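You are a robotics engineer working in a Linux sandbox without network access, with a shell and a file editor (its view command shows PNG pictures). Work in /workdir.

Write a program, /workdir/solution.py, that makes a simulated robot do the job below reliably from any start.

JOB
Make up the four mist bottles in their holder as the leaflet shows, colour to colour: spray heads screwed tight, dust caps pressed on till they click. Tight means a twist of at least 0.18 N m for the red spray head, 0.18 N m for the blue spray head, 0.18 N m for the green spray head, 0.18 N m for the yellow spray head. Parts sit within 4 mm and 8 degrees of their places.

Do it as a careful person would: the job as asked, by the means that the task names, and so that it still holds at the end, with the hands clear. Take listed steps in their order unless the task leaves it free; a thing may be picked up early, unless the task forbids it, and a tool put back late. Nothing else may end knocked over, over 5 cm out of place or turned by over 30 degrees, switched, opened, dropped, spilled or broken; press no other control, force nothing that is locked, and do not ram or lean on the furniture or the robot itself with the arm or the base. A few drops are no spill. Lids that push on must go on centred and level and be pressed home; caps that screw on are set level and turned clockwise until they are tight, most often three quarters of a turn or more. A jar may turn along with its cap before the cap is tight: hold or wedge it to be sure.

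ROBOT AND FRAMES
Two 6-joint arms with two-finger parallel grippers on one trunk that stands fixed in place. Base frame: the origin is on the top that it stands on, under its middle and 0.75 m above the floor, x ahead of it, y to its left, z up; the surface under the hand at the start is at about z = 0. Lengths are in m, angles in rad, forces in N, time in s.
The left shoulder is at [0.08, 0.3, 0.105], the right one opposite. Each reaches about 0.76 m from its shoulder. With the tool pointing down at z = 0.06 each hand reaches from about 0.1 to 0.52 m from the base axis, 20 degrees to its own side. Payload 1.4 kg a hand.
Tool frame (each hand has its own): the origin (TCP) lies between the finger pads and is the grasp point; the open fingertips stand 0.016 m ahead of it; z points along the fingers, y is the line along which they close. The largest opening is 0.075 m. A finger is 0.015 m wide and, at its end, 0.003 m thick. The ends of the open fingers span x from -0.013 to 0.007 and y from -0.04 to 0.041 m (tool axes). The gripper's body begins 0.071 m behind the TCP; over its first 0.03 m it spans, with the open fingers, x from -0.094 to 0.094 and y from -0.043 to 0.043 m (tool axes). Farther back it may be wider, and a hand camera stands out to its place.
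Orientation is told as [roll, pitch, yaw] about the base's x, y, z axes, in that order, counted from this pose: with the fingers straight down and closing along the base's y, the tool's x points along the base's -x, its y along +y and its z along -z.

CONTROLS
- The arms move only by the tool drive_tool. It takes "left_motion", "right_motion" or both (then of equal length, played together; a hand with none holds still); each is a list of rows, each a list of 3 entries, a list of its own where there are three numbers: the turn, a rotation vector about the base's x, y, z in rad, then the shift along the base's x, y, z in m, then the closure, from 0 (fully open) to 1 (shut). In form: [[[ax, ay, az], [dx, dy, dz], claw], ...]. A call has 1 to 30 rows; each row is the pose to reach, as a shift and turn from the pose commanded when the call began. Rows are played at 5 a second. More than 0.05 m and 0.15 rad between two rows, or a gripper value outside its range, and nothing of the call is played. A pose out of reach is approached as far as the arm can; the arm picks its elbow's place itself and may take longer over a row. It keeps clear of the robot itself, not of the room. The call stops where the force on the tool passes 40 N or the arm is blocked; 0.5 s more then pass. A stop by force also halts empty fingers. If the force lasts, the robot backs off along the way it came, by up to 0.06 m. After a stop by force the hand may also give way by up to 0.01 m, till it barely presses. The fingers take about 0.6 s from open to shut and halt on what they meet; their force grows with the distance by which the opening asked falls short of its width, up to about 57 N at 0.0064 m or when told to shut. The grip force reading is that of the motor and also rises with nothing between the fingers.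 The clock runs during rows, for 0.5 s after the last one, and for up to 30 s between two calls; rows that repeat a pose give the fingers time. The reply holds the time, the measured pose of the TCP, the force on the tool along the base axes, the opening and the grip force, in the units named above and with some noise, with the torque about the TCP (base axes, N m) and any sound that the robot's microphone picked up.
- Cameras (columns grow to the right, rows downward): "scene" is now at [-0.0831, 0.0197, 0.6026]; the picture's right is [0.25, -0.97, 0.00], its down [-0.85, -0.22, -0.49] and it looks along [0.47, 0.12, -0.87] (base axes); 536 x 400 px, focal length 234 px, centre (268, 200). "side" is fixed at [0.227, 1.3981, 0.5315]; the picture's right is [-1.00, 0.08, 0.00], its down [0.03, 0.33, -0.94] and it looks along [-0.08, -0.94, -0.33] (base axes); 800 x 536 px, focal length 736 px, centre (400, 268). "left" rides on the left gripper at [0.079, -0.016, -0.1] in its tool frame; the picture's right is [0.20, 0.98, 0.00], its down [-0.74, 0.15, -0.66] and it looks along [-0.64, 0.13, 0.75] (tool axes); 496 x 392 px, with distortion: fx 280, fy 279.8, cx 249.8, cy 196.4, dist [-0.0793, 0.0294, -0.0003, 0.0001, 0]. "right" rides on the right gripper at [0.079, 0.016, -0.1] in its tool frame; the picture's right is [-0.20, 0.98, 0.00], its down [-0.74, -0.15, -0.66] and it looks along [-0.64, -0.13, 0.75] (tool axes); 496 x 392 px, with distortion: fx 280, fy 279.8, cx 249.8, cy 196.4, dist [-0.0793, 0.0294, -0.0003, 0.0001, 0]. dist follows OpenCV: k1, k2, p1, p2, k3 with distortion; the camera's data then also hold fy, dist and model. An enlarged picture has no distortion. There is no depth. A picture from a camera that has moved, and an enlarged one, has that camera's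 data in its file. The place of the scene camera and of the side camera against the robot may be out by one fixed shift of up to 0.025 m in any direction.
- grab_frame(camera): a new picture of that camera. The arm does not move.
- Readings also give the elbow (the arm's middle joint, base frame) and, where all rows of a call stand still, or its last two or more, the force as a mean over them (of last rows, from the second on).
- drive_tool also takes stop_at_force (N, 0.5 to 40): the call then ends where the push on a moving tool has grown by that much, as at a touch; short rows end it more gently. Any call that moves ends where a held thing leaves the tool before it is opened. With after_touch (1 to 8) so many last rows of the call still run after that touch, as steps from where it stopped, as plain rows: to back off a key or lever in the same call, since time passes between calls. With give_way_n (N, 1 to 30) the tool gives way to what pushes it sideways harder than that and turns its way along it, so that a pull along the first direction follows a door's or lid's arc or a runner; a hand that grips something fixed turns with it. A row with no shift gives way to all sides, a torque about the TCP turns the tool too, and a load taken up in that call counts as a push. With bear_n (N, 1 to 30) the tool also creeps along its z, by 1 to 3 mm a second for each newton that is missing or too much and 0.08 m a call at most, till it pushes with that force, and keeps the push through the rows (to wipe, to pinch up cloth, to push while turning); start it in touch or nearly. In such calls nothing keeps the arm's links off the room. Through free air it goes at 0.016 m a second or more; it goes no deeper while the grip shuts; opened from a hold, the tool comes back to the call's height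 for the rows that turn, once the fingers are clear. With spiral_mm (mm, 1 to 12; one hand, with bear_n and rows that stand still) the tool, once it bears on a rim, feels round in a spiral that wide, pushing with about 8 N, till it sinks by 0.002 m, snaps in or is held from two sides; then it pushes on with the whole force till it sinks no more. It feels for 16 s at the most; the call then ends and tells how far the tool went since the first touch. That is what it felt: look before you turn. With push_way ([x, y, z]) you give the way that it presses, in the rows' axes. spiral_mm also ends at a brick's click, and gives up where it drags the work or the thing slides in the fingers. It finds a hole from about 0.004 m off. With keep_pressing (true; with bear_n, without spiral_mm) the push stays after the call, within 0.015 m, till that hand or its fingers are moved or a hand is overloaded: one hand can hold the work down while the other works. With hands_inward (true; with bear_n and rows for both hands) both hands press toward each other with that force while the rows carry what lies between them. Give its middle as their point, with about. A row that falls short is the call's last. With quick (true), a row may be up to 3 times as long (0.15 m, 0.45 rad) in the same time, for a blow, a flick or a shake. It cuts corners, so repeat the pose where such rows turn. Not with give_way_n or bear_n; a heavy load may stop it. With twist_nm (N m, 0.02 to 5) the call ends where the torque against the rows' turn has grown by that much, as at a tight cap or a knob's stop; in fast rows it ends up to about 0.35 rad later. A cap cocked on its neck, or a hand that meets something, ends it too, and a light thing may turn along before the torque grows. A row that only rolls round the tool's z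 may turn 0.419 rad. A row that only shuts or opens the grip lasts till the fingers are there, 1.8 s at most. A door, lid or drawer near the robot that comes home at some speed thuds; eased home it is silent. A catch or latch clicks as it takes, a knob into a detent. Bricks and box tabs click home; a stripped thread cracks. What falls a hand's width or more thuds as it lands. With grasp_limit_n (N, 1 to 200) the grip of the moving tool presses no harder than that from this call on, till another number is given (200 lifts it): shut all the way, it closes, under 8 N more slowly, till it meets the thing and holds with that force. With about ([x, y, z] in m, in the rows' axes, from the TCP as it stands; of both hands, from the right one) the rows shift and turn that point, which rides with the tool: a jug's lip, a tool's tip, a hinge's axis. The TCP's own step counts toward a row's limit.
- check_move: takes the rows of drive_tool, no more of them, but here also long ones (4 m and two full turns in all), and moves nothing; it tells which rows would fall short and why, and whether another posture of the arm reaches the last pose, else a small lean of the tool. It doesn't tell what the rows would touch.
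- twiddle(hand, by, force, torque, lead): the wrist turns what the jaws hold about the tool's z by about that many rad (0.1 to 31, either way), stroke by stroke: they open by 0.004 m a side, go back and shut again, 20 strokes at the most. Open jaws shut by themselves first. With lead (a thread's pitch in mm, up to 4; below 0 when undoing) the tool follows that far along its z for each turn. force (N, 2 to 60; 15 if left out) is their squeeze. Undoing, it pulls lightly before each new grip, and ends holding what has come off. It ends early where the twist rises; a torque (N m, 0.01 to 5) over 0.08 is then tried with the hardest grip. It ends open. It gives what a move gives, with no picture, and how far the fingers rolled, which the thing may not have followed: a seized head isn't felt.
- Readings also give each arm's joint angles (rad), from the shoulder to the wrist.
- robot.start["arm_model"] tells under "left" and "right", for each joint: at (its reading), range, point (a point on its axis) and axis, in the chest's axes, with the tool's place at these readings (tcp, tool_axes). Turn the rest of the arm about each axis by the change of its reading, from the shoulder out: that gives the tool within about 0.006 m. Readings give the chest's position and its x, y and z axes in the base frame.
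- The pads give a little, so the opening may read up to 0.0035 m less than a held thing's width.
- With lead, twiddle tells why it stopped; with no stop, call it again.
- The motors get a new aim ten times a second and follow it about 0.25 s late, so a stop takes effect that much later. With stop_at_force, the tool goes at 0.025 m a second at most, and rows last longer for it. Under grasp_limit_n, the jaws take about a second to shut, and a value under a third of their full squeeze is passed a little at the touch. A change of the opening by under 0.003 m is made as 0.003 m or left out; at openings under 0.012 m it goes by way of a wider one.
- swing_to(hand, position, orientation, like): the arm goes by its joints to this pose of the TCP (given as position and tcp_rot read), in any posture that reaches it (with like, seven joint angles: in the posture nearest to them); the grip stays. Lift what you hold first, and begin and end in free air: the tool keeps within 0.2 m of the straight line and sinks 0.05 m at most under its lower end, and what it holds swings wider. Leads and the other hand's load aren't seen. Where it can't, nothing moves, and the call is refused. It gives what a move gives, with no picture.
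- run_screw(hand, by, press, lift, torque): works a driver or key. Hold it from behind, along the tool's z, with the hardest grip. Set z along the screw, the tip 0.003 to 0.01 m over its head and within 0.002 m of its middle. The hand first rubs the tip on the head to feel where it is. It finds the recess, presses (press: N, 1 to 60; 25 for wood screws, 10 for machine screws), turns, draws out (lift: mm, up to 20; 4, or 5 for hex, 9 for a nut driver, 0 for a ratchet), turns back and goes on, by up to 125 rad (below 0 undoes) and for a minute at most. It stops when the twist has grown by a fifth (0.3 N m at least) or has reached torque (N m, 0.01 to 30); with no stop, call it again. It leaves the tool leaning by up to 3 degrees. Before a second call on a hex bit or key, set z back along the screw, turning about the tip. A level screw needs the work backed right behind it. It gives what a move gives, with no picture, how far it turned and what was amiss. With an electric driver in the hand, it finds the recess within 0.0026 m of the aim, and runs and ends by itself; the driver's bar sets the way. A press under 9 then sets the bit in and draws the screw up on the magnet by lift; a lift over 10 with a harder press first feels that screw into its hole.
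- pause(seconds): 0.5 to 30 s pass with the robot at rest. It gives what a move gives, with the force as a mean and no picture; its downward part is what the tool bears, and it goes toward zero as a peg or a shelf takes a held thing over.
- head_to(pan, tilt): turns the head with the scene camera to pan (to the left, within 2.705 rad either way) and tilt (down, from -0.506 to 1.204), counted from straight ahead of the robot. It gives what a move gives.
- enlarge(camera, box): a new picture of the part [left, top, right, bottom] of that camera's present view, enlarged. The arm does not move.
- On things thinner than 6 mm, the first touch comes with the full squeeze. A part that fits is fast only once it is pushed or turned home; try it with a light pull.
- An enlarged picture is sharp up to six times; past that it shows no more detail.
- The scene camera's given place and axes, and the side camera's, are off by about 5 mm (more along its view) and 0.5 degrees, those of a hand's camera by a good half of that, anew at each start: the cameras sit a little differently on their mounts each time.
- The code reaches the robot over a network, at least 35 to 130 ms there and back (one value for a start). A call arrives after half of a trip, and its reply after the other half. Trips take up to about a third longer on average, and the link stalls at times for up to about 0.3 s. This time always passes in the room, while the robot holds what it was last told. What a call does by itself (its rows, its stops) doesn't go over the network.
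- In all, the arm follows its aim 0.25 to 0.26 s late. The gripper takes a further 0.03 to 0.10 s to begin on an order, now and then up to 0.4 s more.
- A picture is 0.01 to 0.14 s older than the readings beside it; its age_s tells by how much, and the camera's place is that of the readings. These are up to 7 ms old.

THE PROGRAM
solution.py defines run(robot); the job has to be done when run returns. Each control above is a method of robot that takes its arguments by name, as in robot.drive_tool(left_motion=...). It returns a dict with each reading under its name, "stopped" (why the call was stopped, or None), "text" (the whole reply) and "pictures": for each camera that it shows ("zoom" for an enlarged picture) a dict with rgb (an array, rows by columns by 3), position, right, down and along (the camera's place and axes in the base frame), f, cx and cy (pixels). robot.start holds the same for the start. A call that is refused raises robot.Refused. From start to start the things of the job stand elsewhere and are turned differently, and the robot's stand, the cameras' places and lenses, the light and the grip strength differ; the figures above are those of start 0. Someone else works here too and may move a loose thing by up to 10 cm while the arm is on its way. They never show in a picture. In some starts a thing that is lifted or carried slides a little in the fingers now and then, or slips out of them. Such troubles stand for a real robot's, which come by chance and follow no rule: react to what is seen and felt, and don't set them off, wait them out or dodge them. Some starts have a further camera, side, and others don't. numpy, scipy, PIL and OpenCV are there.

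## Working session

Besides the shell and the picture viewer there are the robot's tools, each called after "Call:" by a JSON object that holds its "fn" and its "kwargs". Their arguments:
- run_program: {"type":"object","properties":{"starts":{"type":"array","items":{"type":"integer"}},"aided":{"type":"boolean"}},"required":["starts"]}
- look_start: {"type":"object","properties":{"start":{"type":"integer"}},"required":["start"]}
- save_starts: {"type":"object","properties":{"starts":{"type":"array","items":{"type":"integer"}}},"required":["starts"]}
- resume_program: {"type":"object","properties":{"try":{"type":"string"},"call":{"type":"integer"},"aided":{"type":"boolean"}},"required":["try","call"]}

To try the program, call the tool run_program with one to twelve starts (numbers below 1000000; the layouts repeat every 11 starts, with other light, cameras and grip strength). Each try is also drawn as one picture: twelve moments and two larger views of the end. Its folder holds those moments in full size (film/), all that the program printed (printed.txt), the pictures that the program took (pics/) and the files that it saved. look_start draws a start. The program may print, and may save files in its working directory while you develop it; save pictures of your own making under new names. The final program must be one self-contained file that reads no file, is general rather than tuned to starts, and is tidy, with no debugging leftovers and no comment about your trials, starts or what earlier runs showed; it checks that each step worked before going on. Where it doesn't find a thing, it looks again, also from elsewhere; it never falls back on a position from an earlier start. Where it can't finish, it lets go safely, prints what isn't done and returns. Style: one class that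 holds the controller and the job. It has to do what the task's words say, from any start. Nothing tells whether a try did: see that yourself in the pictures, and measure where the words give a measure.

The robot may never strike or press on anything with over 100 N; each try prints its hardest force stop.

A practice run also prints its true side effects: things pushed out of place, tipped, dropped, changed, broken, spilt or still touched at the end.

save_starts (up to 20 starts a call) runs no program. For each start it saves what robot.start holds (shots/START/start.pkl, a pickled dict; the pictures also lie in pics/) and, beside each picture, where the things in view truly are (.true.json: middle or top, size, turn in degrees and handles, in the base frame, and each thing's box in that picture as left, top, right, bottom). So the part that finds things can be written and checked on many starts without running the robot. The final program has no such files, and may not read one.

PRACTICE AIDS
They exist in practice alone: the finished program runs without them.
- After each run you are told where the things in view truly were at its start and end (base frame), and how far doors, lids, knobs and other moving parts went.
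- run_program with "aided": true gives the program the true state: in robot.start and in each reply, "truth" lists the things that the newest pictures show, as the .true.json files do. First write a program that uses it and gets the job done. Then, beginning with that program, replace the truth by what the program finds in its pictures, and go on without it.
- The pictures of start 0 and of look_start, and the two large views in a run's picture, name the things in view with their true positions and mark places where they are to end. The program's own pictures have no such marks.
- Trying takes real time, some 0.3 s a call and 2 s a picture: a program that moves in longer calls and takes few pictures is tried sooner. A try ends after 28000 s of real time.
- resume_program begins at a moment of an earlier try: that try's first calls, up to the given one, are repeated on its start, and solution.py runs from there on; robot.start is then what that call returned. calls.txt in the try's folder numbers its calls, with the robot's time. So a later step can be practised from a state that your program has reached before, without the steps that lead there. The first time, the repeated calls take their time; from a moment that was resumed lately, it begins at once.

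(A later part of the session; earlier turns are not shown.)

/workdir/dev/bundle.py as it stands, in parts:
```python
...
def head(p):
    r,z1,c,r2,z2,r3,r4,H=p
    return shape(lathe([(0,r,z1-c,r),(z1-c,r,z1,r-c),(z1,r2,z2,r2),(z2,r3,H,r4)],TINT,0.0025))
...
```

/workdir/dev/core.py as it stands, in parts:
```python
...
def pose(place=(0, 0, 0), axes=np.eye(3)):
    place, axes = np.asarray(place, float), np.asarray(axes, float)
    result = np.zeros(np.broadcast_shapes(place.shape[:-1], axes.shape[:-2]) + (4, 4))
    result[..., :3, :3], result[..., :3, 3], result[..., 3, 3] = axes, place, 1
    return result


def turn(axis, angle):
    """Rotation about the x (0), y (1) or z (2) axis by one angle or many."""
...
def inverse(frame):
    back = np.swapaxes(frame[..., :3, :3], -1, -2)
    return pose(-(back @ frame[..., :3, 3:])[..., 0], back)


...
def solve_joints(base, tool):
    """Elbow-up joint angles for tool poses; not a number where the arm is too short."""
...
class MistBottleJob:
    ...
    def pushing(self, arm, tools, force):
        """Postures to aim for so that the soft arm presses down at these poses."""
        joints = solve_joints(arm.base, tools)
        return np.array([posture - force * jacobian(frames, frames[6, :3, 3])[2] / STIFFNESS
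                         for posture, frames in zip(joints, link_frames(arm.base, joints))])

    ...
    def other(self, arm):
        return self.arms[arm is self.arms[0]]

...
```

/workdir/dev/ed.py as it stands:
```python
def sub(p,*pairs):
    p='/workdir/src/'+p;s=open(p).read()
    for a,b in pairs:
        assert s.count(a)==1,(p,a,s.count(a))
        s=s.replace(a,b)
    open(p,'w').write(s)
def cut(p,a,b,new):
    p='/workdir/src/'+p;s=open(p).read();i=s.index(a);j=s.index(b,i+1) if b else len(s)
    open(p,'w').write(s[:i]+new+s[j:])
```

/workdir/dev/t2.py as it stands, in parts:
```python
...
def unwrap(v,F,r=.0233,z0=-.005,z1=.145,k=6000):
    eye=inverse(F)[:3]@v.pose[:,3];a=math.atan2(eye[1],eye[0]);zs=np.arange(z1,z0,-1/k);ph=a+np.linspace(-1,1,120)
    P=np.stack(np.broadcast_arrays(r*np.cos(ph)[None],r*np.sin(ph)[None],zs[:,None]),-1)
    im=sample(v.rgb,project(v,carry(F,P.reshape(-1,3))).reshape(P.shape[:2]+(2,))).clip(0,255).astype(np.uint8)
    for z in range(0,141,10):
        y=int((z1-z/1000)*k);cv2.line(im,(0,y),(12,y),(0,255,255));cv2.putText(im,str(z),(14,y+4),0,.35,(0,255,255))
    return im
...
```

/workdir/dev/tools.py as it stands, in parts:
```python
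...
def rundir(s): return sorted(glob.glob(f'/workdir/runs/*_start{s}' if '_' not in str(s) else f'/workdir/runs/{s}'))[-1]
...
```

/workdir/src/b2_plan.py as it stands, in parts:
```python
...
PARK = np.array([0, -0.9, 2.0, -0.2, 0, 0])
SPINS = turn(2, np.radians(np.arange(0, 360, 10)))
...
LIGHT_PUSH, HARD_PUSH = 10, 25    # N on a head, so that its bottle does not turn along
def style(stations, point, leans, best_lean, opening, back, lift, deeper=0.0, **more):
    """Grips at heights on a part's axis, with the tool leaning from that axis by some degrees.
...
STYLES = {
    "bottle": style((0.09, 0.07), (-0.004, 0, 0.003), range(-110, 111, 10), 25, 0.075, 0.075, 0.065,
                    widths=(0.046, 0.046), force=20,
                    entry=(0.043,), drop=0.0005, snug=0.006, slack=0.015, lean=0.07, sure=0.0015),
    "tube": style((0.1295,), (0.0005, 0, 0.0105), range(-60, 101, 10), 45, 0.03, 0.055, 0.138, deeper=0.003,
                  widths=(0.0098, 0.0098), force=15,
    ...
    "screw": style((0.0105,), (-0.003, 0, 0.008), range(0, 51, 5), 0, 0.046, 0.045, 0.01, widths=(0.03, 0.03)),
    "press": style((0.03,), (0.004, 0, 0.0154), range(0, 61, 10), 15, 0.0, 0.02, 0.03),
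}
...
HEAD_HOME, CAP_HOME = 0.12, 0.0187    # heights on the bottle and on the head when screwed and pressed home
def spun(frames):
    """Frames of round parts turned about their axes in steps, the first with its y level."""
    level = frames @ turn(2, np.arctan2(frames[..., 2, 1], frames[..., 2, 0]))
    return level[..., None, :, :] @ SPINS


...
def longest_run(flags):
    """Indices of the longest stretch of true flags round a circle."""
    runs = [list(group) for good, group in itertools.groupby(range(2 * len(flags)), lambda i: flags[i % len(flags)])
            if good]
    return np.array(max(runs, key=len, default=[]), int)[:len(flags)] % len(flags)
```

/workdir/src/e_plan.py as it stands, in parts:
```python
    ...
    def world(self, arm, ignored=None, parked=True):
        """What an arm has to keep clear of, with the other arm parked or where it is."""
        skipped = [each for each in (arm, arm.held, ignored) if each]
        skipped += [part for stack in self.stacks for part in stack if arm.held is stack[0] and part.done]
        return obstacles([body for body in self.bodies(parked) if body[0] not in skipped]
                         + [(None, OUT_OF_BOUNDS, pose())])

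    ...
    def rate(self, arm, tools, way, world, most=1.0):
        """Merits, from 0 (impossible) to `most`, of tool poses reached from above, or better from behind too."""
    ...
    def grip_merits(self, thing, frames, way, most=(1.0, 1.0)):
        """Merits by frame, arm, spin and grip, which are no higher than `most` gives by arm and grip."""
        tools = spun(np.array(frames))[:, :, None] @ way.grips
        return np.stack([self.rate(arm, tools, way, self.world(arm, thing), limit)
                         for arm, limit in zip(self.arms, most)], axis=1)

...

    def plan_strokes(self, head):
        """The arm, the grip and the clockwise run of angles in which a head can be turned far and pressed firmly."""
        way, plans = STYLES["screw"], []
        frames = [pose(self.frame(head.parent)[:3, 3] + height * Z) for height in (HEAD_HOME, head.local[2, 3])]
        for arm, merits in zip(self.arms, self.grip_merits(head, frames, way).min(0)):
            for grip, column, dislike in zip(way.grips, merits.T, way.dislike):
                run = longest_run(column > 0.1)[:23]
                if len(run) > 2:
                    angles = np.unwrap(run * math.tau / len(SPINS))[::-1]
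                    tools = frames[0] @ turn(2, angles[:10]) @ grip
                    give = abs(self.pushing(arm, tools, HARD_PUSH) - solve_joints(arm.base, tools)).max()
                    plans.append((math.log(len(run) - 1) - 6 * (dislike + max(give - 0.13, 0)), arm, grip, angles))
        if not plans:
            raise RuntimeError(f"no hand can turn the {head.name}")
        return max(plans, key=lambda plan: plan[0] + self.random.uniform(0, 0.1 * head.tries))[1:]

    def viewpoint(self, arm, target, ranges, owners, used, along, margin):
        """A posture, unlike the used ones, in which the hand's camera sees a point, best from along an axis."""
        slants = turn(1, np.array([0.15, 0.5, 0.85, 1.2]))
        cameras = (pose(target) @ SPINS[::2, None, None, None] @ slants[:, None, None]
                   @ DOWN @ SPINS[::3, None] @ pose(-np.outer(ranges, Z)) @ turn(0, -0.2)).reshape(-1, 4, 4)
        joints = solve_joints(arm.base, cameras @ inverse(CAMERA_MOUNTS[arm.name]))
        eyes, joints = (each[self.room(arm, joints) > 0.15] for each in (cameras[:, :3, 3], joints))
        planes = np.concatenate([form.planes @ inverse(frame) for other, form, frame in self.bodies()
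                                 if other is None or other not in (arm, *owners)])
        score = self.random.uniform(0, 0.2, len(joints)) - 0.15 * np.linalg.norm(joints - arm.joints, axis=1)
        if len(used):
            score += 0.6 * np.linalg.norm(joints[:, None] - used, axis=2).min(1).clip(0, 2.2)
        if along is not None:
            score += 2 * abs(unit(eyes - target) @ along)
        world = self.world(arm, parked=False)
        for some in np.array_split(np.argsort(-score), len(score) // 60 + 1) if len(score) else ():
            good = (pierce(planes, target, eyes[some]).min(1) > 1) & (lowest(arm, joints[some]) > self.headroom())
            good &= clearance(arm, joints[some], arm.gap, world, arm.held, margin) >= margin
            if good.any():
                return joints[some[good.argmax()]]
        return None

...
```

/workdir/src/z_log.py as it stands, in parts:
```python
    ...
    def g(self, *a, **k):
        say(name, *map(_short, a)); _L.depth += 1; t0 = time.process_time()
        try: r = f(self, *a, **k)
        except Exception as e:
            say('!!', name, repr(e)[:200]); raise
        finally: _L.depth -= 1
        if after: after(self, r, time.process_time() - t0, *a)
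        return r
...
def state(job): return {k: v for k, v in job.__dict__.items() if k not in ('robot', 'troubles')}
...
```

```bash
cd /workdir/src; sed -n 1,17p e_plan.py; sed -n 170,230p e_plan.py; sed -n 1,35p b2_plan.py; sed -n 92,128p b2_plan.py; grep -n "def bodies" -A22 *.py | cut -d- -f3- | head -40; sed -n 1,58p c_est.py
```

```text
    # ------------------------------------------------------------ planning

    def world(self, arm, ignored=None, parked=True):
        """What an arm has to keep clear of, with the other arm parked or where it is."""
        skipped = [each for each in (arm, arm.held, ignored) if each]
        skipped += [part for stack in self.stacks for part in stack if arm.held is stack[0] and part.done]
        return obstacles([body for body in self.bodies(parked) if body[0] not in skipped]
                         + [(None, OUT_OF_BOUNDS, pose())])

    def headroom(self):
        """The height to keep above while a bottle may stand unseen."""
        return 0.0 if all(bottle.known for bottle in self.bottles) else 0.15

    def room(self, arm, joints):
        return joint_room(joints - self.errors[arm.offsets])

    def ease(self, arm, tools, gap, world, spare):
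        slants = turn(1, np.array([0.15, 0.5, 0.85, 1.2]))
        cameras = (pose(target) @ SPINS[::2, None, None, None] @ slants[:, None, None]
                   @ DOWN @ SPINS[::3, None] @ pose(-np.outer(ranges, Z)) @ turn(0, -0.2)).reshape(-1, 4, 4)
        joints = solve_joints(arm.base, cameras @ inverse(CAMERA_MOUNTS[arm.name]))
        eyes, joints = (each[self.room(arm, joints) > 0.15] for each in (cameras[:, :3, 3], joints))
        planes = np.concatenate([form.planes @ inverse(frame) for other, form, frame in self.bodies()
                                 if other is None or other not in (arm, *owners)])
        score = self.random.uniform(0, 0.2, len(joints)) - 0.15 * np.linalg.norm(joints - arm.joints, axis=1)
        if len(used):
            score += 0.6 * np.linalg.norm(joints[:, None] - used, axis=2).min(1).clip(0, 2.2)
        if along is not None:
            score += 2 * abs(unit(eyes - target) @ along)
        world = self.world(arm, parked=False)
        for some in np.array_split(np.argsort(-score), len(score) // 60 + 1) if len(score) else ():
            good = (pierce(planes, target, eyes[some]).min(1) > 1) & (lowest(arm, joints[some]) > self.headroom())
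            good &= clearance(arm, joints[some], arm.gap, world, arm.held, margin) >= margin
            if good.any():
                return joints[some[good.argmax()]]
        return None

    def route(self, arm, goal):
        """Postures between which straight joint moves are clear, from a roadmap that is checked as it is used."""
        world, ends = self.world(arm, parked=False), np.array([self.true_joints(arm), goal])
        at_ends = clearance(arm, ends, arm.gap, world, arm.held) - 0.001
        least_room = min(0.04, self.room(arm, ends).min() - 0.005)
        floor = min(self.headroom(), lowest(arm, ends).min()) - 0.01

        def free(joints, margin):
            needed = (at_ends + 0.04 * abs(joints[:, None] - ends).max(2)).min(1).clip(None, margin)
            return ((self.room(arm, joints) > least_room) & (lowest(arm, joints) > floor)
                    & (clearance(arm, joints, arm.gap, world, arm.held) >= needed))

        if free(joint_line(*ends, 0.025), 0.025).all():
            return [goal]
        line = np.linspace(*ends, 5)
        raised = np.vstack([line + rise * np.array(way) for rise in (0.12, 0.3, 0.6)
                            for way in ((0, -1, 0, 0, 0, 0), (0, -1, 0, 0.8, 0, 0), (0, -1, 0.8, 0, 0, 0))])
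        for margin, count in ((0.025, 60), (0.015, 200), (0.006, 300)):
            around = np.vstack([line, raised, [PARK] * 8])[self.random.integers(len(raised) + 13, size=count)]
            nodes = np.vstack([raised, PARK, around + self.random.normal(0, 0.3, (count, 6))])
            nodes = np.vstack([ends, nodes[free(nodes, margin)]])
            costs = np.linalg.norm((nodes[:, None] - nodes) * (1.5, 1.5, 1.2, 1, 1, 0.7), axis=2) + 0.3
            checked = set()
            for _ in range(count):
                before = dijkstra(costs, indices=1, return_predecessors=True)[1]
                if before[0] < 0:
                    break
                path = [0]
                while path[-1] != 1:
                    path.append(before[path[-1]])
                for a, b in zip(path, path[1:]):
                    if (a, b) not in checked and not free(joint_line(nodes[a], nodes[b], 0.025), margin).all():
                        costs[a, b] = costs[b, a] = 0
                        break
                    checked.add((a, b))
                else:
                    return nodes[path[1:]]
        return []



# ---------------------------------------------------------------- grips and clearance

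PARK = np.array([0, -0.9, 2.0, -0.2, 0, 0])
SPINS = turn(2, np.radians(np.arange(0, 360, 10)))
WIGGLE = (0.1, 0.2, 0.1, 0, -0.1, -0.2, -0.1, 0)
PITCH = 0.0028
PATIENCE = 6    # failures after which a part is given up
TIGHT = 0.21, 0.25    # N m, both over what the job asks for
LIGHT_PUSH, HARD_PUSH = 10, 25    # N on a head, so that its bottle does not turn along


def style(stations, point, leans, best_lean, opening, back, lift, deeper=0.0, **more):
    """Grips at heights on a part's axis, with the tool leaning from that axis by some degrees.

    A nearly level tool goes `deeper`.  The part's `centred` points come to lie midway between the jaws.
    """
    grips = [pose(station * Z) @ turn(1, -math.radians(lean)) @ DOWN
             @ pose(np.interp(lean, (50, 80), (0, deeper)) * Z - point)
             for station in stations for lean in leans]
    dislike = [0.15 * rank + 0.002 * abs(abs(lean) - best_lean) for rank in range(len(stations)) for lean in leans]
    return Record(grips=np.array(grips), dislike=np.array(dislike), opening=opening, back=back, lift=lift,
                  centred=np.outer(stations[0] + np.array([-0.008, 0.008]), Z), **more)


def askew(station, depth, skews, opening, widths):
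    """Grips on a lying part that are turned about the tool's z, as far as from end to end."""
    way = style((station,), (0, 0, depth), range(-130, 131, 10), 90, opening, 0.035, 0.035, widths=widths, force=15)
    keep = way.dislike < 0.09
    way.grips = (way.grips[keep, None] @ turn(2, np.radians(skews))).reshape(-1, 4, 4)
    way.dislike, way.centred = np.repeat(way.dislike[keep], len(skews)), station * Z[None]
    return way


    return Record(inverse=inverse(np.array([frame @ pose(piece.middle) for piece, frame in pieces])),
                  sizes=np.array([np.r_[piece.half, piece.taper] for piece, _ in pieces]))


def distances(points, sizes):
    """Signed distances from points, given in the solids' frames, to boxes and cones."""
    (x, y, z), (a, b, c, taper) = np.moveaxis(points, -1, 0), np.moveaxis(sizes, -1, 0)
    radial = (np.hypot(x, y) - a + abs(taper) * c - taper * np.clip(z, -c, c)) / np.hypot(1, taper)
    boxy = np.isnan(taper)
    gaps = np.where(boxy, abs(x) - a, radial), np.where(boxy, abs(y) - b, -1), abs(z) - c
    return np.sqrt(sum(gap.clip(0) ** 2 for gap in gaps)) + functools.reduce(np.maximum, gaps).clip(None, 0)


def clearance(arm, joints, gap, world, load=None, enough=0.025):
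    """The room round an arm and its load in many postures, less a pad that grows away from the fingertips."""
    frames = link_frames(arm.base, joints)
    least = np.full(len(joints), enough)
    own = obstacles([(arm, form, pose()) for link, form in LIMBS if link < 2] + [(arm, FOOT, pose())])
    below = np.concatenate([frames[:, :2], np.broadcast_to(arm.base, (len(joints), 1, 4, 4))], axis=1)
    places = np.concatenate([np.broadcast_to(world.inverse, (len(joints),) + world.inverse.shape),
                             own.inverse @ inverse(below)], axis=1)
    sizes = np.vstack([world.sizes, own.sizes + np.outer((1, 0, 0), (0.015, 0.015, 0.015, 0))])
    for link, form, offset in arm_shapes(arm.side, gap)[:-1] + ([(6, load.form, load.local)] if load else []):
        placed = frames[:, link] @ offset
        count = len(sizes) if link == 6 else len(world.sizes)
        centres = np.einsum("nmij,nj->nmi", places[:, :count, :3], placed @ np.r_[form.middle, 1])
        rows, columns = np.nonzero(distances(centres, sizes[:count]) < form.radius + 0.012 + least[:, None].clip(0))
        local = places[rows, columns] @ placed[rows]
        for piece in form.solids:
            pad = 0.012 if link < 6 else max(0, -0.045 * offset[2] @ np.r_[piece.middle, 1])
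            apart = distances(local[:, :3] @ np.r_[piece.middle, 1], sizes[columns]) - np.linalg.norm(piece.half)
            near = (apart - pad < least[rows]) & (least[rows] > -0.01)
            apart = distances(carry(local[near], piece.skin), sizes[columns[near], None]).min(1, initial=1)
            np.minimum.at(least, rows[near], apart - pad if link > 1 else 2.5 * (apart - 0.003))
    return least


d_see.py:42:    def bodies(self, parked=False):
        """All that is known to stand in the room, the robot too, as (owner, shape, frame)."""
        result = [(thing, thing.form, self.frame(thing)) for thing in self.things if thing.known]
        if self.leaflet.known:
            result.append((self.leaflet, BACKDROP, self.frame(self.leaflet) @ inverse(EASEL)))
        for arm in self.arms:
            frames = link_frames(arm.base, PARK if parked else self.true_joints(arm))
            result += [(arm, form, frames[link] @ offset) for link, form, offset in arm_shapes(arm.side, arm.gap)]
        return result + [(None, form, frame) for form, frame in FIXTURES]

    def screens(self, view, owner, middle, radius):
        """Planes of the solids, other than the owner's, that may hide a ball from the camera."""
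        eye, found = view.pose[:3, 3], [np.zeros((0, FACETS + 2, 4))]
        for other, form, frame in self.bodies():
            centre = frame[:3] @ np.r_[form.middle, 1] - eye
            share = np.clip(centre @ (middle - eye) / np.sum((middle - eye) ** 2), 0, 1)
            near = np.linalg.norm(centre - share * (middle - eye)) < form.radius + radius
            if near and not (owner is not None and other is owner):
                found.append(form.planes @ inverse(frame))
        return np.concatenate(found)

    def measure(self, view, thing):
        """Fits a thing in a view without believing it yet."""


class MistBottleJob:
    """The controller of both arms and the job that they do."""

    def __init__(self, robot):
        self.robot, self.troubles = robot, (RuntimeError, ValueError, robot.Refused)
        self.errors, self.covariance = np.zeros(0), np.zeros((0, 0))
        self.scene_slot = self.add_errors([0.015] * 3 + [0.003, 0.003, 0.005] + [0.007] * 3)
        self.gains = {name: white_balance(picture["rgb"]) for name, picture in robot.start["pictures"].items()}
        self.random = np.random.default_rng(1)
        self.in_work = self.desk = None
        self.things, self.arms = [], []
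        self.add_arm("left", 1)
        self.add_arm("right", -1)
        self.note(robot.start)
        self.lenses = {name: self.as_view(name, robot.start["pictures"][name]) for name in ("scene", "left", "right")}
        self.leaflet, self.holder, self.rack, self.jaws = map(self.add_thing, ("leaflet", "holder", "rack", "jaws"))
        self.bottles, self.heads, self.caps = ([self.add_thing(kind, colour) for colour in COLOURS]
                                               for kind in ("bottle", "head", "cap"))
        self.tubes = [self.add_thing("tube") for _ in SLOTS]
        self.stacks = list(map(list, zip(self.bottles, self.tubes, self.heads, self.caps)))
        for hole, (bottle, tube, head, cap) in zip(HOLES, self.stacks):
            for part, support in ((bottle, self.holder), (tube, bottle), (head, bottle), (cap, head)):
                part.support, part.seat = support, pose(hole * (part is bottle)) @ SEATS[part.kind]

    def add_arm(self, name, side):
        """`home` is where the readings put its shoulder, `base` where that is believed to be.

        `barred` lists the postures in which it has been blocked.
        """
        home = pose((0.06, 0.3 * side, 0.105))
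        arm = Record(name=name, kind="arm", side=side, home=home, base=home, held=None, retreat=None, barred=[],
                     joints=None, aim=None, lag=np.zeros(6), gap=0.075, claw=0.0,
                     stand=self.add_errors([0.015] * 3 + [0.012, 0.012, 1e-5]),
                     offsets=self.add_errors([0.025, 0.025, 0.03, 0.045, 0.03, 0.045]),
                     sag=self.add_errors([1e-5, 0.002, 0.003, 0.007, 0.007, 0.007]),
                     drift=self.add_errors(DRIFT),
                     mount=self.add_errors([0.002, 0.002, 0.005] + [0.0035] * 3))
        self.errors[arm.sag] = SAG
        self.arms.append(arm)
        for tool in home @ pose(WELL_READ) @ DOWN:
            arm.joints = solve_joints(home, tool)
            frame, rows = self.locate(arm)
            self.observe(rows[:3], (tool - frame)[:3, 3], np.full(3, 0.006))

    def note(self, reply):
        """Takes in the readings of a reply."""
        for line in reply.get("text", "").splitlines():
            if self.in_work and line.startswith("heard") and ("snap" in line or "click" in line):
                self.in_work.clicked = True
        for arm in self.arms:
            q = reply[arm.name + "_joint angles"]
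            joints = np.array([-arm.side * q[0], q[1], q[3], q[4], arm.side * (math.pi / 2 - q[5]), -arm.side * q[6]])
            tool = pose(reply[arm.name + "_position"], Rotation.from_euler(
                "xyz", reply[arm.name + "_tcp_rot"]).as_matrix()) @ DOWN
            finer = solve_joints(arm.home, tool)
            if abs(finer - joints).max() < 0.003:
```

```bash
cd /workdir/dev; cat tools.py | head -40; cat x22.py rs.py; sed -n 96,192p ../src/z_log.py; ls ../runs/047_start98/ck | wc -l; ls ../runs/047_start98/ck | sort -V | head -20 | tr '\n' ' '; grep -n "def longest_run" -A12 ../src/*.py | cut -d- -f3-
```

```text
import pickle, numpy as np, cv2, math, json, glob, time
from types import SimpleNamespace as NS
import core as C
from core import *
np.set_printoptions(precision=3,suppress=True,linewidth=180)
LEN={'bottle':.135,'tube':.132,'head':.044,'cap':.030,'holder':.039}
def kindof(t):
    n=t['name']
    for k in ('holder','bottle','tube','head','cap'):
        if k in n: return k,(n.split()[0] if n.split()[0] in COLOURS else None)
def tframe(t):
    k,_=kindof(t);return pose(t['centre'])@turn(2,math.radians(t['yaw']))@turn(0,math.radians(t['tilt']))@pose((0,0,-LEN[k]/2))
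def start(s): return pickle.load(open(f'/workdir/shots/{s}/start.pkl','rb'))
def draw(view,results,scale=1,img=None):
    im=np.clip(view.rgb,0,255).astype(np.uint8).copy()
    if scale!=1: im=cv2.resize(im,None,fx=scale,fy=scale,interpolation=cv2.INTER_CUBIC)
    for name,r in results:
        if r is None: continue
        px=(r.pixels if hasattr(r,'pixels') else project(view,carry(r.frame,r.edges[:,:3])))
        for p,g in zip((px+0.5)*scale-0.5,r.good):
            cv2.circle(im,(int(round(p[0]*4)),int(round(p[1]*4))),4,(0,255,0) if g>.5 else (255,0,255),-1,cv2.LINE_AA,2)
        p=px.mean(0)*scale;cv2.putText(im,f'{name} {r.quality:.2f}',(int(p[0])+8,int(p[1])),0,.38,(0,255,255),1)
    return im
def sheet(ims,n,path='/tmp/a.png',w=None,h=None):
    w=w or max(i.shape[1] for i in ims);h=h or max(i.shape[0] for i in ims);o=[]
    for im in ims:
        c=np.zeros((h,w,3),np.uint8);a=im[:h,max(0,(im.shape[1]-w)//2):][:,:w];c[:a.shape[0],:a.shape[1]]=a;o.append(c)
    while len(o)%n:o.append(o[0]*0)
    cv2.imwrite(path,np.vstack([np.hstack(o[k:k+n]) for k in range(0,len(o),n)])[...,::-1])
def undist(p):
    if 'dist' not in p or p['dist'] is None: return p
    K=np.array([[p['f'],0,p['cx']-.5],[0,p['fy'],p['cy']-.5],[0,0,1]]);K2=K.copy();K2[1,1]=p['f']
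    return dict(p,rgb=cv2.undistort(p['rgb'],K,np.array(p['dist']),None,K2))
def rackframe(L):
    T=np.array([t['centre'] for t in L if 'tube' in t['name']]);c=T.mean(0);d=np.linalg.svd((T-c)[:,:2])[2][0]
    return pose((c[0],c[1],0))@turn(2,math.atan2(d[1],d[0]))
def fromtruth(job,L,sig=(.0005,.0005,.0003,.005,.005,.01)):
    out={}
    for t in L:
        k,c=kindof(t);th=job.add_thing(k,c);job.put(th,None,tframe(t),sig);th.truth=tframe(t)
part = job.next_part(); say('TARGET', part.name)
while not part.done and part.tries < PATIENCE:
    try: job.attend(part)
    except job.troubles:
        part.tries += 1
        with contextlib.suppress(*job.troubles): job.recover()
print(part.name, part.done, part.tries)
import sys,json
# rs.py do run:id ...
R={}
for a in sys.argv[2:]:
    r,n=a.split(':');t=[l.split()[1] for l in open(f'/workdir/runs/{r}/calls.txt') if l.split()[0]==str(int(n)-1)][0]
    R[t]=f'/workdir/runs/{r}/ck/t{n}.pkl';open(R[t]);print(r,'call',int(n)-1,t)
json.dump({'do':'/workdir/dev/'+sys.argv[1],'resume':R,'maxfail':12},open('/workdir/dev/opts.json','w'))
    seen = _see(self, view, wanted, *a, **k); out = []
    _L.fits[n:] = list({id(f[0]): f[:3] + (0,) for f in _L.fits[n:]}.values())
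    for thing, r, _, x in _L.fits[n:]:
        out.append(f'{"" if thing in seen else "~"}{_tag(thing)}{"+" * min(x, 2)}:{r.quality:.2f}/{r.surprise:.0f}')
    miss = [t for t in wanted if t not in seen]
    if miss: os.rename('ck/last.pkl', f'ck/miss{view.id}.pkl')
    say(f'see#{view.id}', view.name, f'f{view.f:.0f} {time.process_time() - t0:.1f}s', *out, '|', *[_tag(t) + _err(self, t, _L.truth) for t in wanted], 'MISS' * bool(miss))
    return seen
MistBottleJob.see = see
def LOGSTROKE(job, arm, head):
    r = _L.last; tr = _L.truth or ()
    say('  TQ', r[arm.name + '_wrist_torque'], 'F', r[arm.name + '_force'], f'z {head.local[2, 3] * 1e3:.1f}', [(t['yaw'], t['tilt'], t['centre'][2]) for t in tr if t['name'] in (head.name, head.support.name)])
def report(job):
    truth = None
    if _L.truth is not None:
        truth = _L.all
    for t in job.things:
        if t.kind != 'jaws': say('  *', t.name, (f'{job.frame(t)[:3, 3] * 1e3} sense {t.sense:.1f} on {_short(t.parent)}' + _err(job, t, truth)) if t.known else 'UNKNOWN')
    for a in job.arms: say('  *', a.name, 'off', job.errors[a.offsets] * 1e3, 'sag', job.errors[a.sag] * 1e3, 'mount', job.errors[a.mount] * 1e3, 'stand', job.errors[a.stand] * 1e3)
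    say('  * scene', job.errors[job.scene_slot] * 1e3)
def _adopted(self, r, dt, view, thing, frame, result):
    _L.fits.append((thing, result, project(view, carry(result.frame, result.edges[:, :3])), 0))
    say('  adopted', f'#{view.id} q{result.quality:.2f}', _short(self.frame(thing)), _err(self, thing, _L.truth))
def _settled(self, r, dt, arm, goal, *a):
    d = between(self.frame(arm), goal); say('  left', d[:3] * 1e3, np.degrees(d[3:]), 'F', _L.last[arm.name + '_force'])
def _jaws(self, r, dt, arm, *a): say('  gap', arm.gap, _L.last[arm.name + '_finger_force'])
def _result(self, r, dt, *a): say('  ->', *(map(_short, r) if isinstance(r, tuple) else [_short(r)]), f'cpu {dt:.1f}')
_wrap('adopt', _adopted); _wrap('settle', _settled); _wrap('set_jaws', _jaws)
_sj = MistBottleJob.set_jaws
def set_jaws(self, arm, gap, *a, **k):
    import sys
    fr = sys._getframe(1)
    if fr.f_code.co_name == 'stroke' and gap: LOGSTROKE(self, arm, fr.f_locals['head'])
    return _sj(self, arm, gap, *a, **k)
MistBottleJob.set_jaws = set_jaws
_route = MistBottleJob.route
def route(self, arm, goal):
    t0 = time.process_time(); r = _route(self, arm, goal); say('route', arm.name, _short(goal), len(r), f'legs cpu {time.process_time() - t0:.1f}'); return r
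MistBottleJob.route = route
_wrap('plan_relay', lambda s, r, dt, *a: say('  ->', f'{r.merit:.2f}', _short(r.frame), f'cpu {dt:.1f}'))
_wrap('plan_strokes', lambda s, r, dt, *a: say('  ->', r[0].name, f'lean {math.degrees(math.acos(-r[1][2, 2])):.0f} arc {len(r[2]) * 10 - 10} cpu {dt:.1f}'))
for _n in 'plan_pick plan_place plan_press doubt stroke misfit'.split(): _wrap(_n, _result)
for _n in ('hunt calibrate find_large flip pick_up put_down find recover screw press attend take_view deliver lay_aside release lose '
           'twist search_tube turn_head line_up let_go find_moved make_out_ends inspect').split(): _wrap(_n)
_attend = MistBottleJob.attend
def attend(self, part):
    dump(self, f't{getattr(self.robot, "_n", 0)}')
    return _attend(self, part)
MistBottleJob.attend = attend
_recover = MistBottleJob.recover
def recover(self):
    _L.fails = getattr(_L, 'fails', 0) + 1
    if _L.fails > DEV.get('maxfail', 99): raise OSError('enough')
    return _recover(self)
MistBottleJob.recover = recover
_tipped = MistBottleJob.check_tipped
def check_tipped(self, view, part, *a):
    n = len(_L.fits); l = part.local; _tipped(self, view, part, *a); q = [f[1].quality for f in _L.fits[n:]]; del _L.fits[n:]
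    if part.local is not l: say('TIPPED', part.name, f'{q[0]:.2f}->{max(q):.2f}', f'{math.degrees(angle_between(part.local[:3, 2], Z)):.0f}')
MistBottleJob.check_tipped = check_tipped
_tell = MistBottleJob.tell_ends
def tell_ends(self, view, thing, result):
    if thing.kind == 'cap' and _L.truth and thing.parent is None:
        e = _err(self, thing, _L.truth)
        if e and view.f / np.linalg.norm(result.frame[:3, 3] - view.pose[:3, 3]) > 700:
            with open('caps.pkl', 'ab') as f:
                px = project(view, carry(result.frame, thing.form.corners)); lo = px.min(0).astype(int).clip(0); hi = px.max(0).astype(int)
                pickle.dump(dict(rgb=view.rgb[lo[1]:hi[1], lo[0]:hi[0]].astype(np.float16), f=view.f, centre=view.centre - lo, pose=view.pose, frame=result.frame, screens=result.screens.astype(np.float32), wrong=int(e.split()[-1][:-1]) > 90, colour=thing.colour, name=view.name), f)
    return _tell(self, view, thing, result)
MistBottleJob.tell_ends = tell_ends
class _Robot:
    def __init__(s, r): s.r = r
    def __getattr__(s, k):
        v = getattr(s.r, k)
        if k == 'drive_tool':
            def d(**kw):
                r = v(**kw); keep = lambda x: {a: b for a, b in x.items() if a.startswith(('left_', 'right_', 'stopped', 'time'))}
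                with open('drive.pkl', 'ab') as f: pickle.dump((getattr(s.r, '_n', 0), kw, keep(getattr(_L, 'last', {})), keep(r)), f)
                return r
            return d
        if k != 'enlarge': return v
        def f(**kw):
            r = v(**kw); _L.truth = r.get('truth'); _L.all = getattr(_L, 'all', []); names = {t['name'] for t in _L.truth or ()}
            _L.all = [t for t in _L.all if t['name'] not in names] + list(_L.truth or ())
            return r
        return f
DEV = json.load(open('/workdir/dev/opts.json'))
def TIME(robot): return robot.start['time_s'] if 'time_s' in robot.start else robot.pause(seconds=0.5)['time_s']
def run(robot):
    robot = _Robot(robot); t0 = time.time()
    try:
        if 'pictures' in robot.start and 'left' in (robot.start['pictures'] or {}): job = MistBottleJob(robot)
        else: job = restore(robot, DEV['resume'] if isinstance(DEV['resume'], str) else DEV['resume'][min(DEV['resume'], key=lambda t: abs(float(t) - TIME(robot)))]); job.note(robot.start) if 'time_s' in robot.start else None
        exec(open(DEV['do']).read() if DEV['do'].endswith('.py') else DEV['do'], dict(globals(), job=job, robot=robot))
    except Exception:
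        say(traceback.format_exc()); print(traceback.format_exc()[-100:])
    _flush(); report(job); dump(job, 'end'); say('real', time.time() - t0, 'cpu', time.process_time())
35
end.pkl last.pkl miss170.pkl miss175.pkl miss210.pkl miss243.pkl miss248.pkl miss254.pkl miss259.pkl miss299.pkl miss304.pkl miss307.pkl miss309.pkl miss350.pkl miss353.pkl miss390.pkl miss394.pkl miss1470.pkl t56.pkl t117.pkl ../src/b2_plan.py:141:def longest_run(flags):
    """Indices of the longest stretch of true flags round a circle."""
    runs = [list(group) for good, group in itertools.groupby(range(2 * len(flags)), lambda i: flags[i % len(flags)])
            if good]
    return np.array(max(runs, key=len, default=[]), int)[:len(flags)] % len(flags)
```

```bash
cd /workdir/dev; cat > /tmp/e2.py <<'EOF'
from ed import *
sub('b2_plan.py',('''    "press": style(''','''    "steady": style((0.08,), (-0.004, 0, 0.003), range(40, 101, 15), 70, 0.07, 0.055, 0.03,
                    widths=(0.046, 0.046), force=12),
    "press": style('''))
sub('c_est.py',('''        `barred` lists the postures in which it has been blocked.
''','''        It waits at its `station`.  `barred` lists the postures in which it has been blocked.
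'''),('''joints=None, aim=None, lag=np.zeros(6), gap=0.075, claw=0.0,''','''joints=None, aim=None, lag=np.zeros(6), gap=0.075, claw=0.0, station=PARK,'''))
sub('d_see.py',('PARK if parked else','arm.station if parked else'))
cut('e_plan.py','    def plan_strokes','    def viewpoint','''    def stroke_plans(self, arm, head):
        """Grips on a head with the clockwise run of angles that each allows, and their worth."""
        way, plans = STYLES["screw"], []
        frames = pose(self.frame(head.parent)[:3, 3] + np.outer((HEAD_HOME, head.local[2, 3]), Z))
        merits = self.rate(arm, spun(frames)[:, :, None] @ way.grips, way, self.world(arm, head)).min(0)
        for grip, column, dislike in zip(way.grips, merits.T, way.dislike):
            run = longest_run(column > 0.1)[:23]
            if len(run) > 2:
                angles = np.unwrap(run * math.tau / len(SPINS))[::-1]
                tools = frames[0] @ turn(2, angles[:10]) @ grip
                give = abs(self.pushing(arm, tools, HARD_PUSH) - solve_joints(arm.base, tools)).max()
                worth = math.log(len(run) - 1) - 6 * (dislike + max(give - 0.13, 0) * (not self.steadier()))
                plans.append(Record(worth=worth, arm=arm, grip=grip, angles=angles, give=give))
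        return plans

    def plan_strokes(self, head):
        """The way in which a free hand can turn a head far and, if its bottle is not held, press it firmly."""
        plans = [plan for arm in self.arms if arm is not self.steadier() for plan in self.stroke_plans(arm, head)]
        if not plans:
            raise RuntimeError(f"no hand can turn the {head.name}")
        return max(plans, key=lambda plan: plan.worth + self.random.uniform(0, 0.1 * head.tries))

    def plan_steady(self, head):
        """The arm and the grip on a head's bottle that leave the other hand the most room to turn the head."""
        way, frame, plans = STYLES["steady"], self.frame(head.support), []
        merits = self.grip_merits(head.support, [frame], way)[0]
        for side, spin, grip in self.random.permutation(np.argwhere(merits > 0.2))[:40]:
            arm, tool = self.arms[side], spun(frame)[spin] @ way.grips[grip]
            arm.station = solve_joints(arm.base, tool)
            plans += [(plan.worth + math.log(merits[side, spin, grip]), arm, inverse(frame) @ tool, plan)
                      for plan in self.stroke_plans(self.other(arm), head)]
            arm.station = PARK
        return max(plans, key=lambda plan: plan[0], default=None)

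    def steadier(self):
        """The arm, if any, that holds a bottle still."""
        return next((arm for arm in self.arms if arm.station is not PARK), None)

''')
EOF
PYTHONPATH=. python /tmp/e2.py; python build.py; sed -n 40,80p tools.py; grep -n "def restore" -B12 -A12 ../src/z_log.py | cut -c1-200
```

```text
2223 lines
        k,c=kindof(t);th=job.add_thing(k,c);job.put(th,None,tframe(t),sig);th.truth=tframe(t)
    th=job.add_thing('rack',None);job.put(th,None,rackframe(L),sig);th.truth=th.local.copy()
from PIL import Image
NONE=np.zeros((0,FACETS+2,4))
def load(f):
    p=json.load(open(f));p['rgb']=np.array(Image.open(f[:-5]+'.png').convert('RGB'));return p
def rundir(s): return sorted(glob.glob(f'/workdir/runs/*_start{s}' if '_' not in str(s) else f'/workdir/runs/{s}'))[-1]
def state(path,robot=None):
    job=MistBottleJob.__new__(MistBottleJob);job.__dict__.update(pickle.load(open(path,'rb')));job.robot=robot
    for t in job.things:
        t.form=SHAPES[t.kind];t.__dict__.setdefault("daring",0.);t.__dict__.setdefault("clicked",False)
        if getattr(t,"usual",True): t.way=STYLES.get(t.kind)
    job.stacks=list(map(list,job.stacks))
    for v in job.lenses.values(): v.rgb=np.zeros(v.rgb,np.float32)
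    if hasattr(job,'view'): job.view.rgb=job.view.rgb.astype(np.float32)
    return job
def pic(d,n):
    ids=[int(l.split()[0]) for l in open(d+'/calls.txt') if 'enlarge' in l];fs=sorted(glob.glob(d+'/pics/*_zoom.json'),key=lambda f:int(f.split('/')[-1].split('_')[0]))
    return load(fs[ids.index(int(n)-1)-len(ids)])
def plots(sets,n=3,w=440,h=300,path='/tmp/a.png'):
    ims=[]
    for title,x,y in sets:
        im=np.full((h,w,3),255,np.uint8);x=np.array(x,float);y=np.array(y,float);lo=np.array([x.min(),y.min()]);hi=np.array([x.max(),y.max()])
        f=lambda a,b:(int(40+(a-lo[0])/(hi[0]-lo[0]+1e-9)*(w-50)),int(h-20-(b-lo[1])/(hi[1]-lo[1]+1e-9)*(h-45)))
        cv2.line(im,f(0,lo[1]),f(0,hi[1]),(200,200,200));cv2.line(im,f(lo[0],0),f(hi[0],0),(200,200,200))
        for a,b in zip(x,y): cv2.circle(im,f(a,b),2,(0,0,200),-1)
        cv2.putText(im,f'{title} x[{lo[0]:.1f},{hi[0]:.1f}] y[{lo[1]:.1f},{hi[1]:.1f}]',(4,14),0,.45,(0,0,0));ims.append(im)
    sheet(ims,n,path)
68-    _flush(); v = _shoot(self, *a, **k); v.id = getattr(self.robot, '_n', 0); _L.view = v
69-    return v
70-MistBottleJob.shoot = shoot
71-def state(job): return {k: v for k, v in job.__dict__.items() if k not in ('robot', 'troubles')}
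72-def dump(job, name, **more):
73-    for v in job.lenses.values(): v.layers = {}
74-    st = {k: v for k, v in state(job).items() if not callable(v)}; st['lenses'] = {k: Record(**dict(v.__dict__, rgb=v.rgb.shape)) for k, v in job.lenses.items()}
75-    forms = [t.form for t in job.things]
76-    for t in job.things: t.form = None
77-    for t in job.things: t.usual = getattr(t, 'way', None) is STYLES.get(t.kind)
78-    pickle.dump(dict(st, **more), open(f'ck/{name}.pkl', 'wb'))
79-    for t, f in zip(job.things, forms): t.form = f
80:def restore(robot, path):
81-    job = MistBottleJob.__new__(MistBottleJob); job.__dict__.update(pickle.load(open(path, 'rb'))); job.robot = robot
82-    for t in job.things:
83-        t.form = SHAPES[t.kind]
84-        if getattr(t, 'usual', True): t.way = STYLES.get(t.kind)
85-    job.stacks = list(map(list, job.stacks)); job.troubles = (RuntimeError, ValueError, robot.Refused)
86-    if not hasattr(job, 'desk'): job.desk = np.array([[1., 0, -1]])
87-    for a in job.arms: a.__dict__.setdefault('lag', np.zeros(6)); a.__dict__.setdefault('barred', [])
88-    for t in job.things: t.__dict__.setdefault('missed', False); t.__dict__.setdefault('clicked', False); t.__dict__.setdefault('daring', 0.0)
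89-    job.__dict__.setdefault('in_work', None)
90-    for v in job.lenses.values(): v.rgb = np.zeros(v.rgb, np.float32)
91-    return job
92-_see = MistBottleJob.see
```

```bash
cd /workdir/dev; export PYTHONPATH=$PYTHONPATH:/workdir/dev:/workdir OPENBLAS_NUM_THREADS=1; sed -i 's/^    job.stacks=list(map(list,job.stacks))$/    job.stacks=list(map(list,job.stacks))\n    for a in job.arms: a.station=PARK/' tools.py; sed -i "s/a.__dict__.setdefault('barred', \[\])/a.__dict__.setdefault('barred', []); a.station = PARK/" ../src/z_log.py
cat > t41.py <<'EOF'
from tools import *
import sys
for s in sys.argv[1:]:
    job=state(rundir(s)+'/ck/end.pkl')
    for c in job.caps: c.known=False
    for a in job.arms: a.gap=.06;a.barred=[]
    o=[]
    for h in job.heads:
        job.in_work=h;h.tries=0;t0=time.time()
        p=job.plan_strokes(h);lean=lambda g:math.degrees(math.acos(-g[2,2]))
        r=job.plan_steady(h)
        o.append(f'{h.name[0]} {p.arm.name[0]}{lean(p.grip):.0f}/{len(p.angles)*10-10} g{p.give:.2f} w{p.worth:.1f} => '+(f'hold {r[1].name[0]}{lean(r[2]):.0f} turn {lean(r[3].grip):.0f}/{len(r[3].angles)*10-10} w{r[0]:.1f}' if r else 'none')+f' {time.time()-t0:.0f}s')
    print(int(s)%11,' | '.join(o),flush=True)
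EOF
python t41.py 98 87 100 99 103 96 > /tmp/o1.txt 2>&1 & python t41.py 101 102 104 105 106 97 > /tmp/o2.txt 2>&1; wait; cat /tmp/o1.txt /tmp/o2.txt
```

```text
10 r l25/40 g0.15 w0.9 => none 0s | b l20/90 g0.10 w2.0 => none 1s | g l20/120 g0.10 w2.2 => none 1s | y l20/100 g0.11 w2.1 => none 1s
10 r l25/50 g0.15 w1.2 => none 0s | b l20/100 g0.10 w2.1 => none 1s | g l20/110 g0.10 w2.2 => none 1s | y l20/100 g0.11 w2.1 => none 1s
1 r r20/80 g0.10 w1.8 => none 2s | b r15/120 g0.08 w2.3 => none 1s | g r20/140 g0.10 w2.4 => none 1s | y r20/120 g0.11 w2.2 => none 1s
0 r l20/120 g0.10 w2.2 => none 1s | b l20/120 g0.10 w2.2 => none 1s | g l20/110 g0.10 w2.2 => none 1s | y l20/110 g0.11 w2.2 => none 2s
Traceback (most recent call last):
  File "/workdir/dev/t41.py", line 10, in <module>
    p=job.plan_strokes(h);lean=lambda g:math.degrees(math.acos(-g[2,2]))
  File "/workdir/dev/core.py", line 1494, in plan_strokes
    raise RuntimeError(f"no hand can turn the {head.name}")
RuntimeError: no hand can turn the red spray head
2 r r20/130 g0.10 w2.3 => none 3s | b r20/130 g0.10 w2.3 => none 1s | g r15/120 g0.08 w2.3 => none 0s | y r15/120 g0.08 w2.3 => none 0s
3 r l15/110 g0.08 w2.2 => none 0s | b l15/120 g0.08 w2.3 => none 1s | g l20/130 g0.10 w2.3 => none 1s | y l20/130 g0.10 w2.3 => none 3s
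5 r l15/140 g0.10 w2.5 => none 3s | b l10/140 g0.08 w2.5 => none 1s | g l10/150 g0.08 w2.6 => none 0s | y l10/140 g0.08 w2.5 => none 0s
6 r r20/110 g0.11 w2.2 => none 1s | b r25/100 g0.15 w1.9 => none 1s | g l20/90 g0.11 w2.0 => none 1s | y l20/110 g0.10 w2.2 => none 1s
7 r l10/130 g0.08 w2.4 => none 0s | b l15/130 g0.08 w2.4 => none 0s | g l15/130 g0.08 w2.4 => none 0s | y l15/140 g0.08 w2.5 => none 3s
9 r l15/140 g0.09 w2.5 => none 0s | b l15/140 g0.08 w2.5 => none 0s | g l10/120 g0.08 w2.4 => none 0s | y l10/120 g0.08 w2.4 => none 0s
```

```bash
cd /workdir/dev; export PYTHONPATH=$PYTHONPATH:/workdir/dev:/workdir OPENBLAS_NUM_THREADS=1; cat > t42.py <<'EOF'
from tools import *
import sys
for s in sys.argv[1:]:
    job=state(rundir(s)+'/ck/end.pkl')
    for c in job.caps: c.known=False
    for a in job.arms: a.gap=.06;a.barred=[]
    for h in job.heads[:2]:
        job.in_work=h;h.tries=0
        for st in (.06,.08,.095):
          way=style((st,), (-0.004, 0, 0.003), range(10, 121, 10), 70, 0.062, 0.055, 0.03)
          fr=job.frame(h.support)
          m=job.grip_merits(h.support,[fr],way)[0]
          print(s,h.name[0],st,fr[:2,3],(m>.15).sum(1).tolist())
EOF
python t42.py 98 100 101
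```

```text
98 r 0.06 [0.202 0.296] [[0, 0, 0, 0, 0, 0, 0, 0, 0, 0, 0, 0], [0, 0, 0, 0, 0, 0, 0, 0, 0, 0, 0, 0]]
98 r 0.08 [0.202 0.296] [[0, 0, 0, 0, 0, 0, 0, 0, 0, 0, 0, 0], [0, 0, 0, 0, 0, 1, 0, 0, 0, 0, 0, 0]]
98 r 0.095 [0.202 0.296] [[5, 5, 6, 0, 0, 0, 0, 0, 0, 0, 0, 0], [0, 0, 0, 0, 3, 1, 0, 0, 0, 0, 0, 0]]
98 b 0.06 [0.264 0.253] [[0, 0, 0, 0, 0, 0, 0, 0, 0, 0, 0, 0], [0, 0, 0, 0, 0, 1, 0, 0, 0, 0, 0, 0]]
98 b 0.08 [0.264 0.253] [[0, 0, 0, 1, 2, 1, 0, 0, 0, 0, 0, 0], [0, 0, 0, 1, 2, 3, 3, 0, 0, 0, 0, 0]]
98 b 0.095 [0.264 0.253] [[7, 12, 6, 3, 2, 2, 1, 0, 0, 0, 0, 0], [0, 0, 0, 2, 3, 4, 4, 4, 0, 0, 0, 0]]
100 r 0.06 [ 0.168 -0.18 ] [[0, 0, 0, 0, 0, 8, 0, 0, 0, 0, 0, 0], [0, 0, 0, 0, 0, 0, 0, 0, 0, 0, 0, 0]]
100 r 0.08 [ 0.168 -0.18 ] [[0, 0, 0, 8, 9, 8, 8, 0, 0, 0, 0, 0], [0, 0, 0, 5, 2, 0, 0, 0, 0, 0, 0, 0]]
100 r 0.095 [ 0.168 -0.18 ] [[0, 3, 7, 8, 9, 9, 9, 6, 0, 0, 0, 0], [10, 9, 9, 8, 4, 0, 0, 0, 0, 0, 0, 0]]
100 b 0.06 [ 0.242 -0.167] [[0, 0, 0, 0, 0, 2, 0, 0, 0, 0, 0, 0], [0, 0, 0, 0, 0, 2, 0, 0, 0, 0, 0, 0]]
100 b 0.08 [ 0.242 -0.167] [[0, 0, 0, 2, 2, 4, 4, 0, 0, 0, 0, 0], [0, 0, 0, 0, 2, 2, 2, 0, 0, 0, 0, 0]]
100 b 0.095 [ 0.242 -0.167] [[0, 0, 5, 4, 4, 4, 4, 4, 0, 0, 0, 0], [7, 12, 8, 5, 3, 3, 2, 1, 0, 0, 0, 0]]
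101 r 0.06 [ 0.276 -0.111] [[0, 0, 0, 0, 0, 15, 0, 0, 0, 0, 0, 0], [0, 0, 0, 0, 0, 5, 0, 0, 0, 0, 0, 0]]
101 r 0.08 [ 0.276 -0.111] [[0, 0, 0, 15, 15, 15, 15, 0, 0, 0, 0, 0], [0, 0, 0, 6, 6, 6, 5, 0, 0, 0, 0, 0]]
101 r 0.095 [ 0.276 -0.111] [[0, 8, 13, 14, 14, 15, 15, 14, 0, 0, 0, 0], [17, 17, 13, 7, 6, 6, 5, 4, 0, 0, 0, 0]]
101 b 0.06 [ 0.284 -0.186] [[0, 0, 0, 0, 0, 1, 0, 0, 0, 0, 0, 0], [0, 0, 0, 0, 0, 2, 0, 0, 0, 0, 0, 0]]
101 b 0.08 [ 0.284 -0.186] [[0, 0, 0, 0, 0, 1, 2, 0, 0, 0, 0, 0], [0, 0, 0, 0, 2, 2, 2, 0, 0, 0, 0, 0]]
101 b 0.095 [ 0.284 -0.186] [[0, 0, 2, 2, 1, 2, 2, 2, 0, 0, 0, 0], [9, 15, 7, 3, 4, 4, 3, 2, 0, 0, 0, 0]]
```

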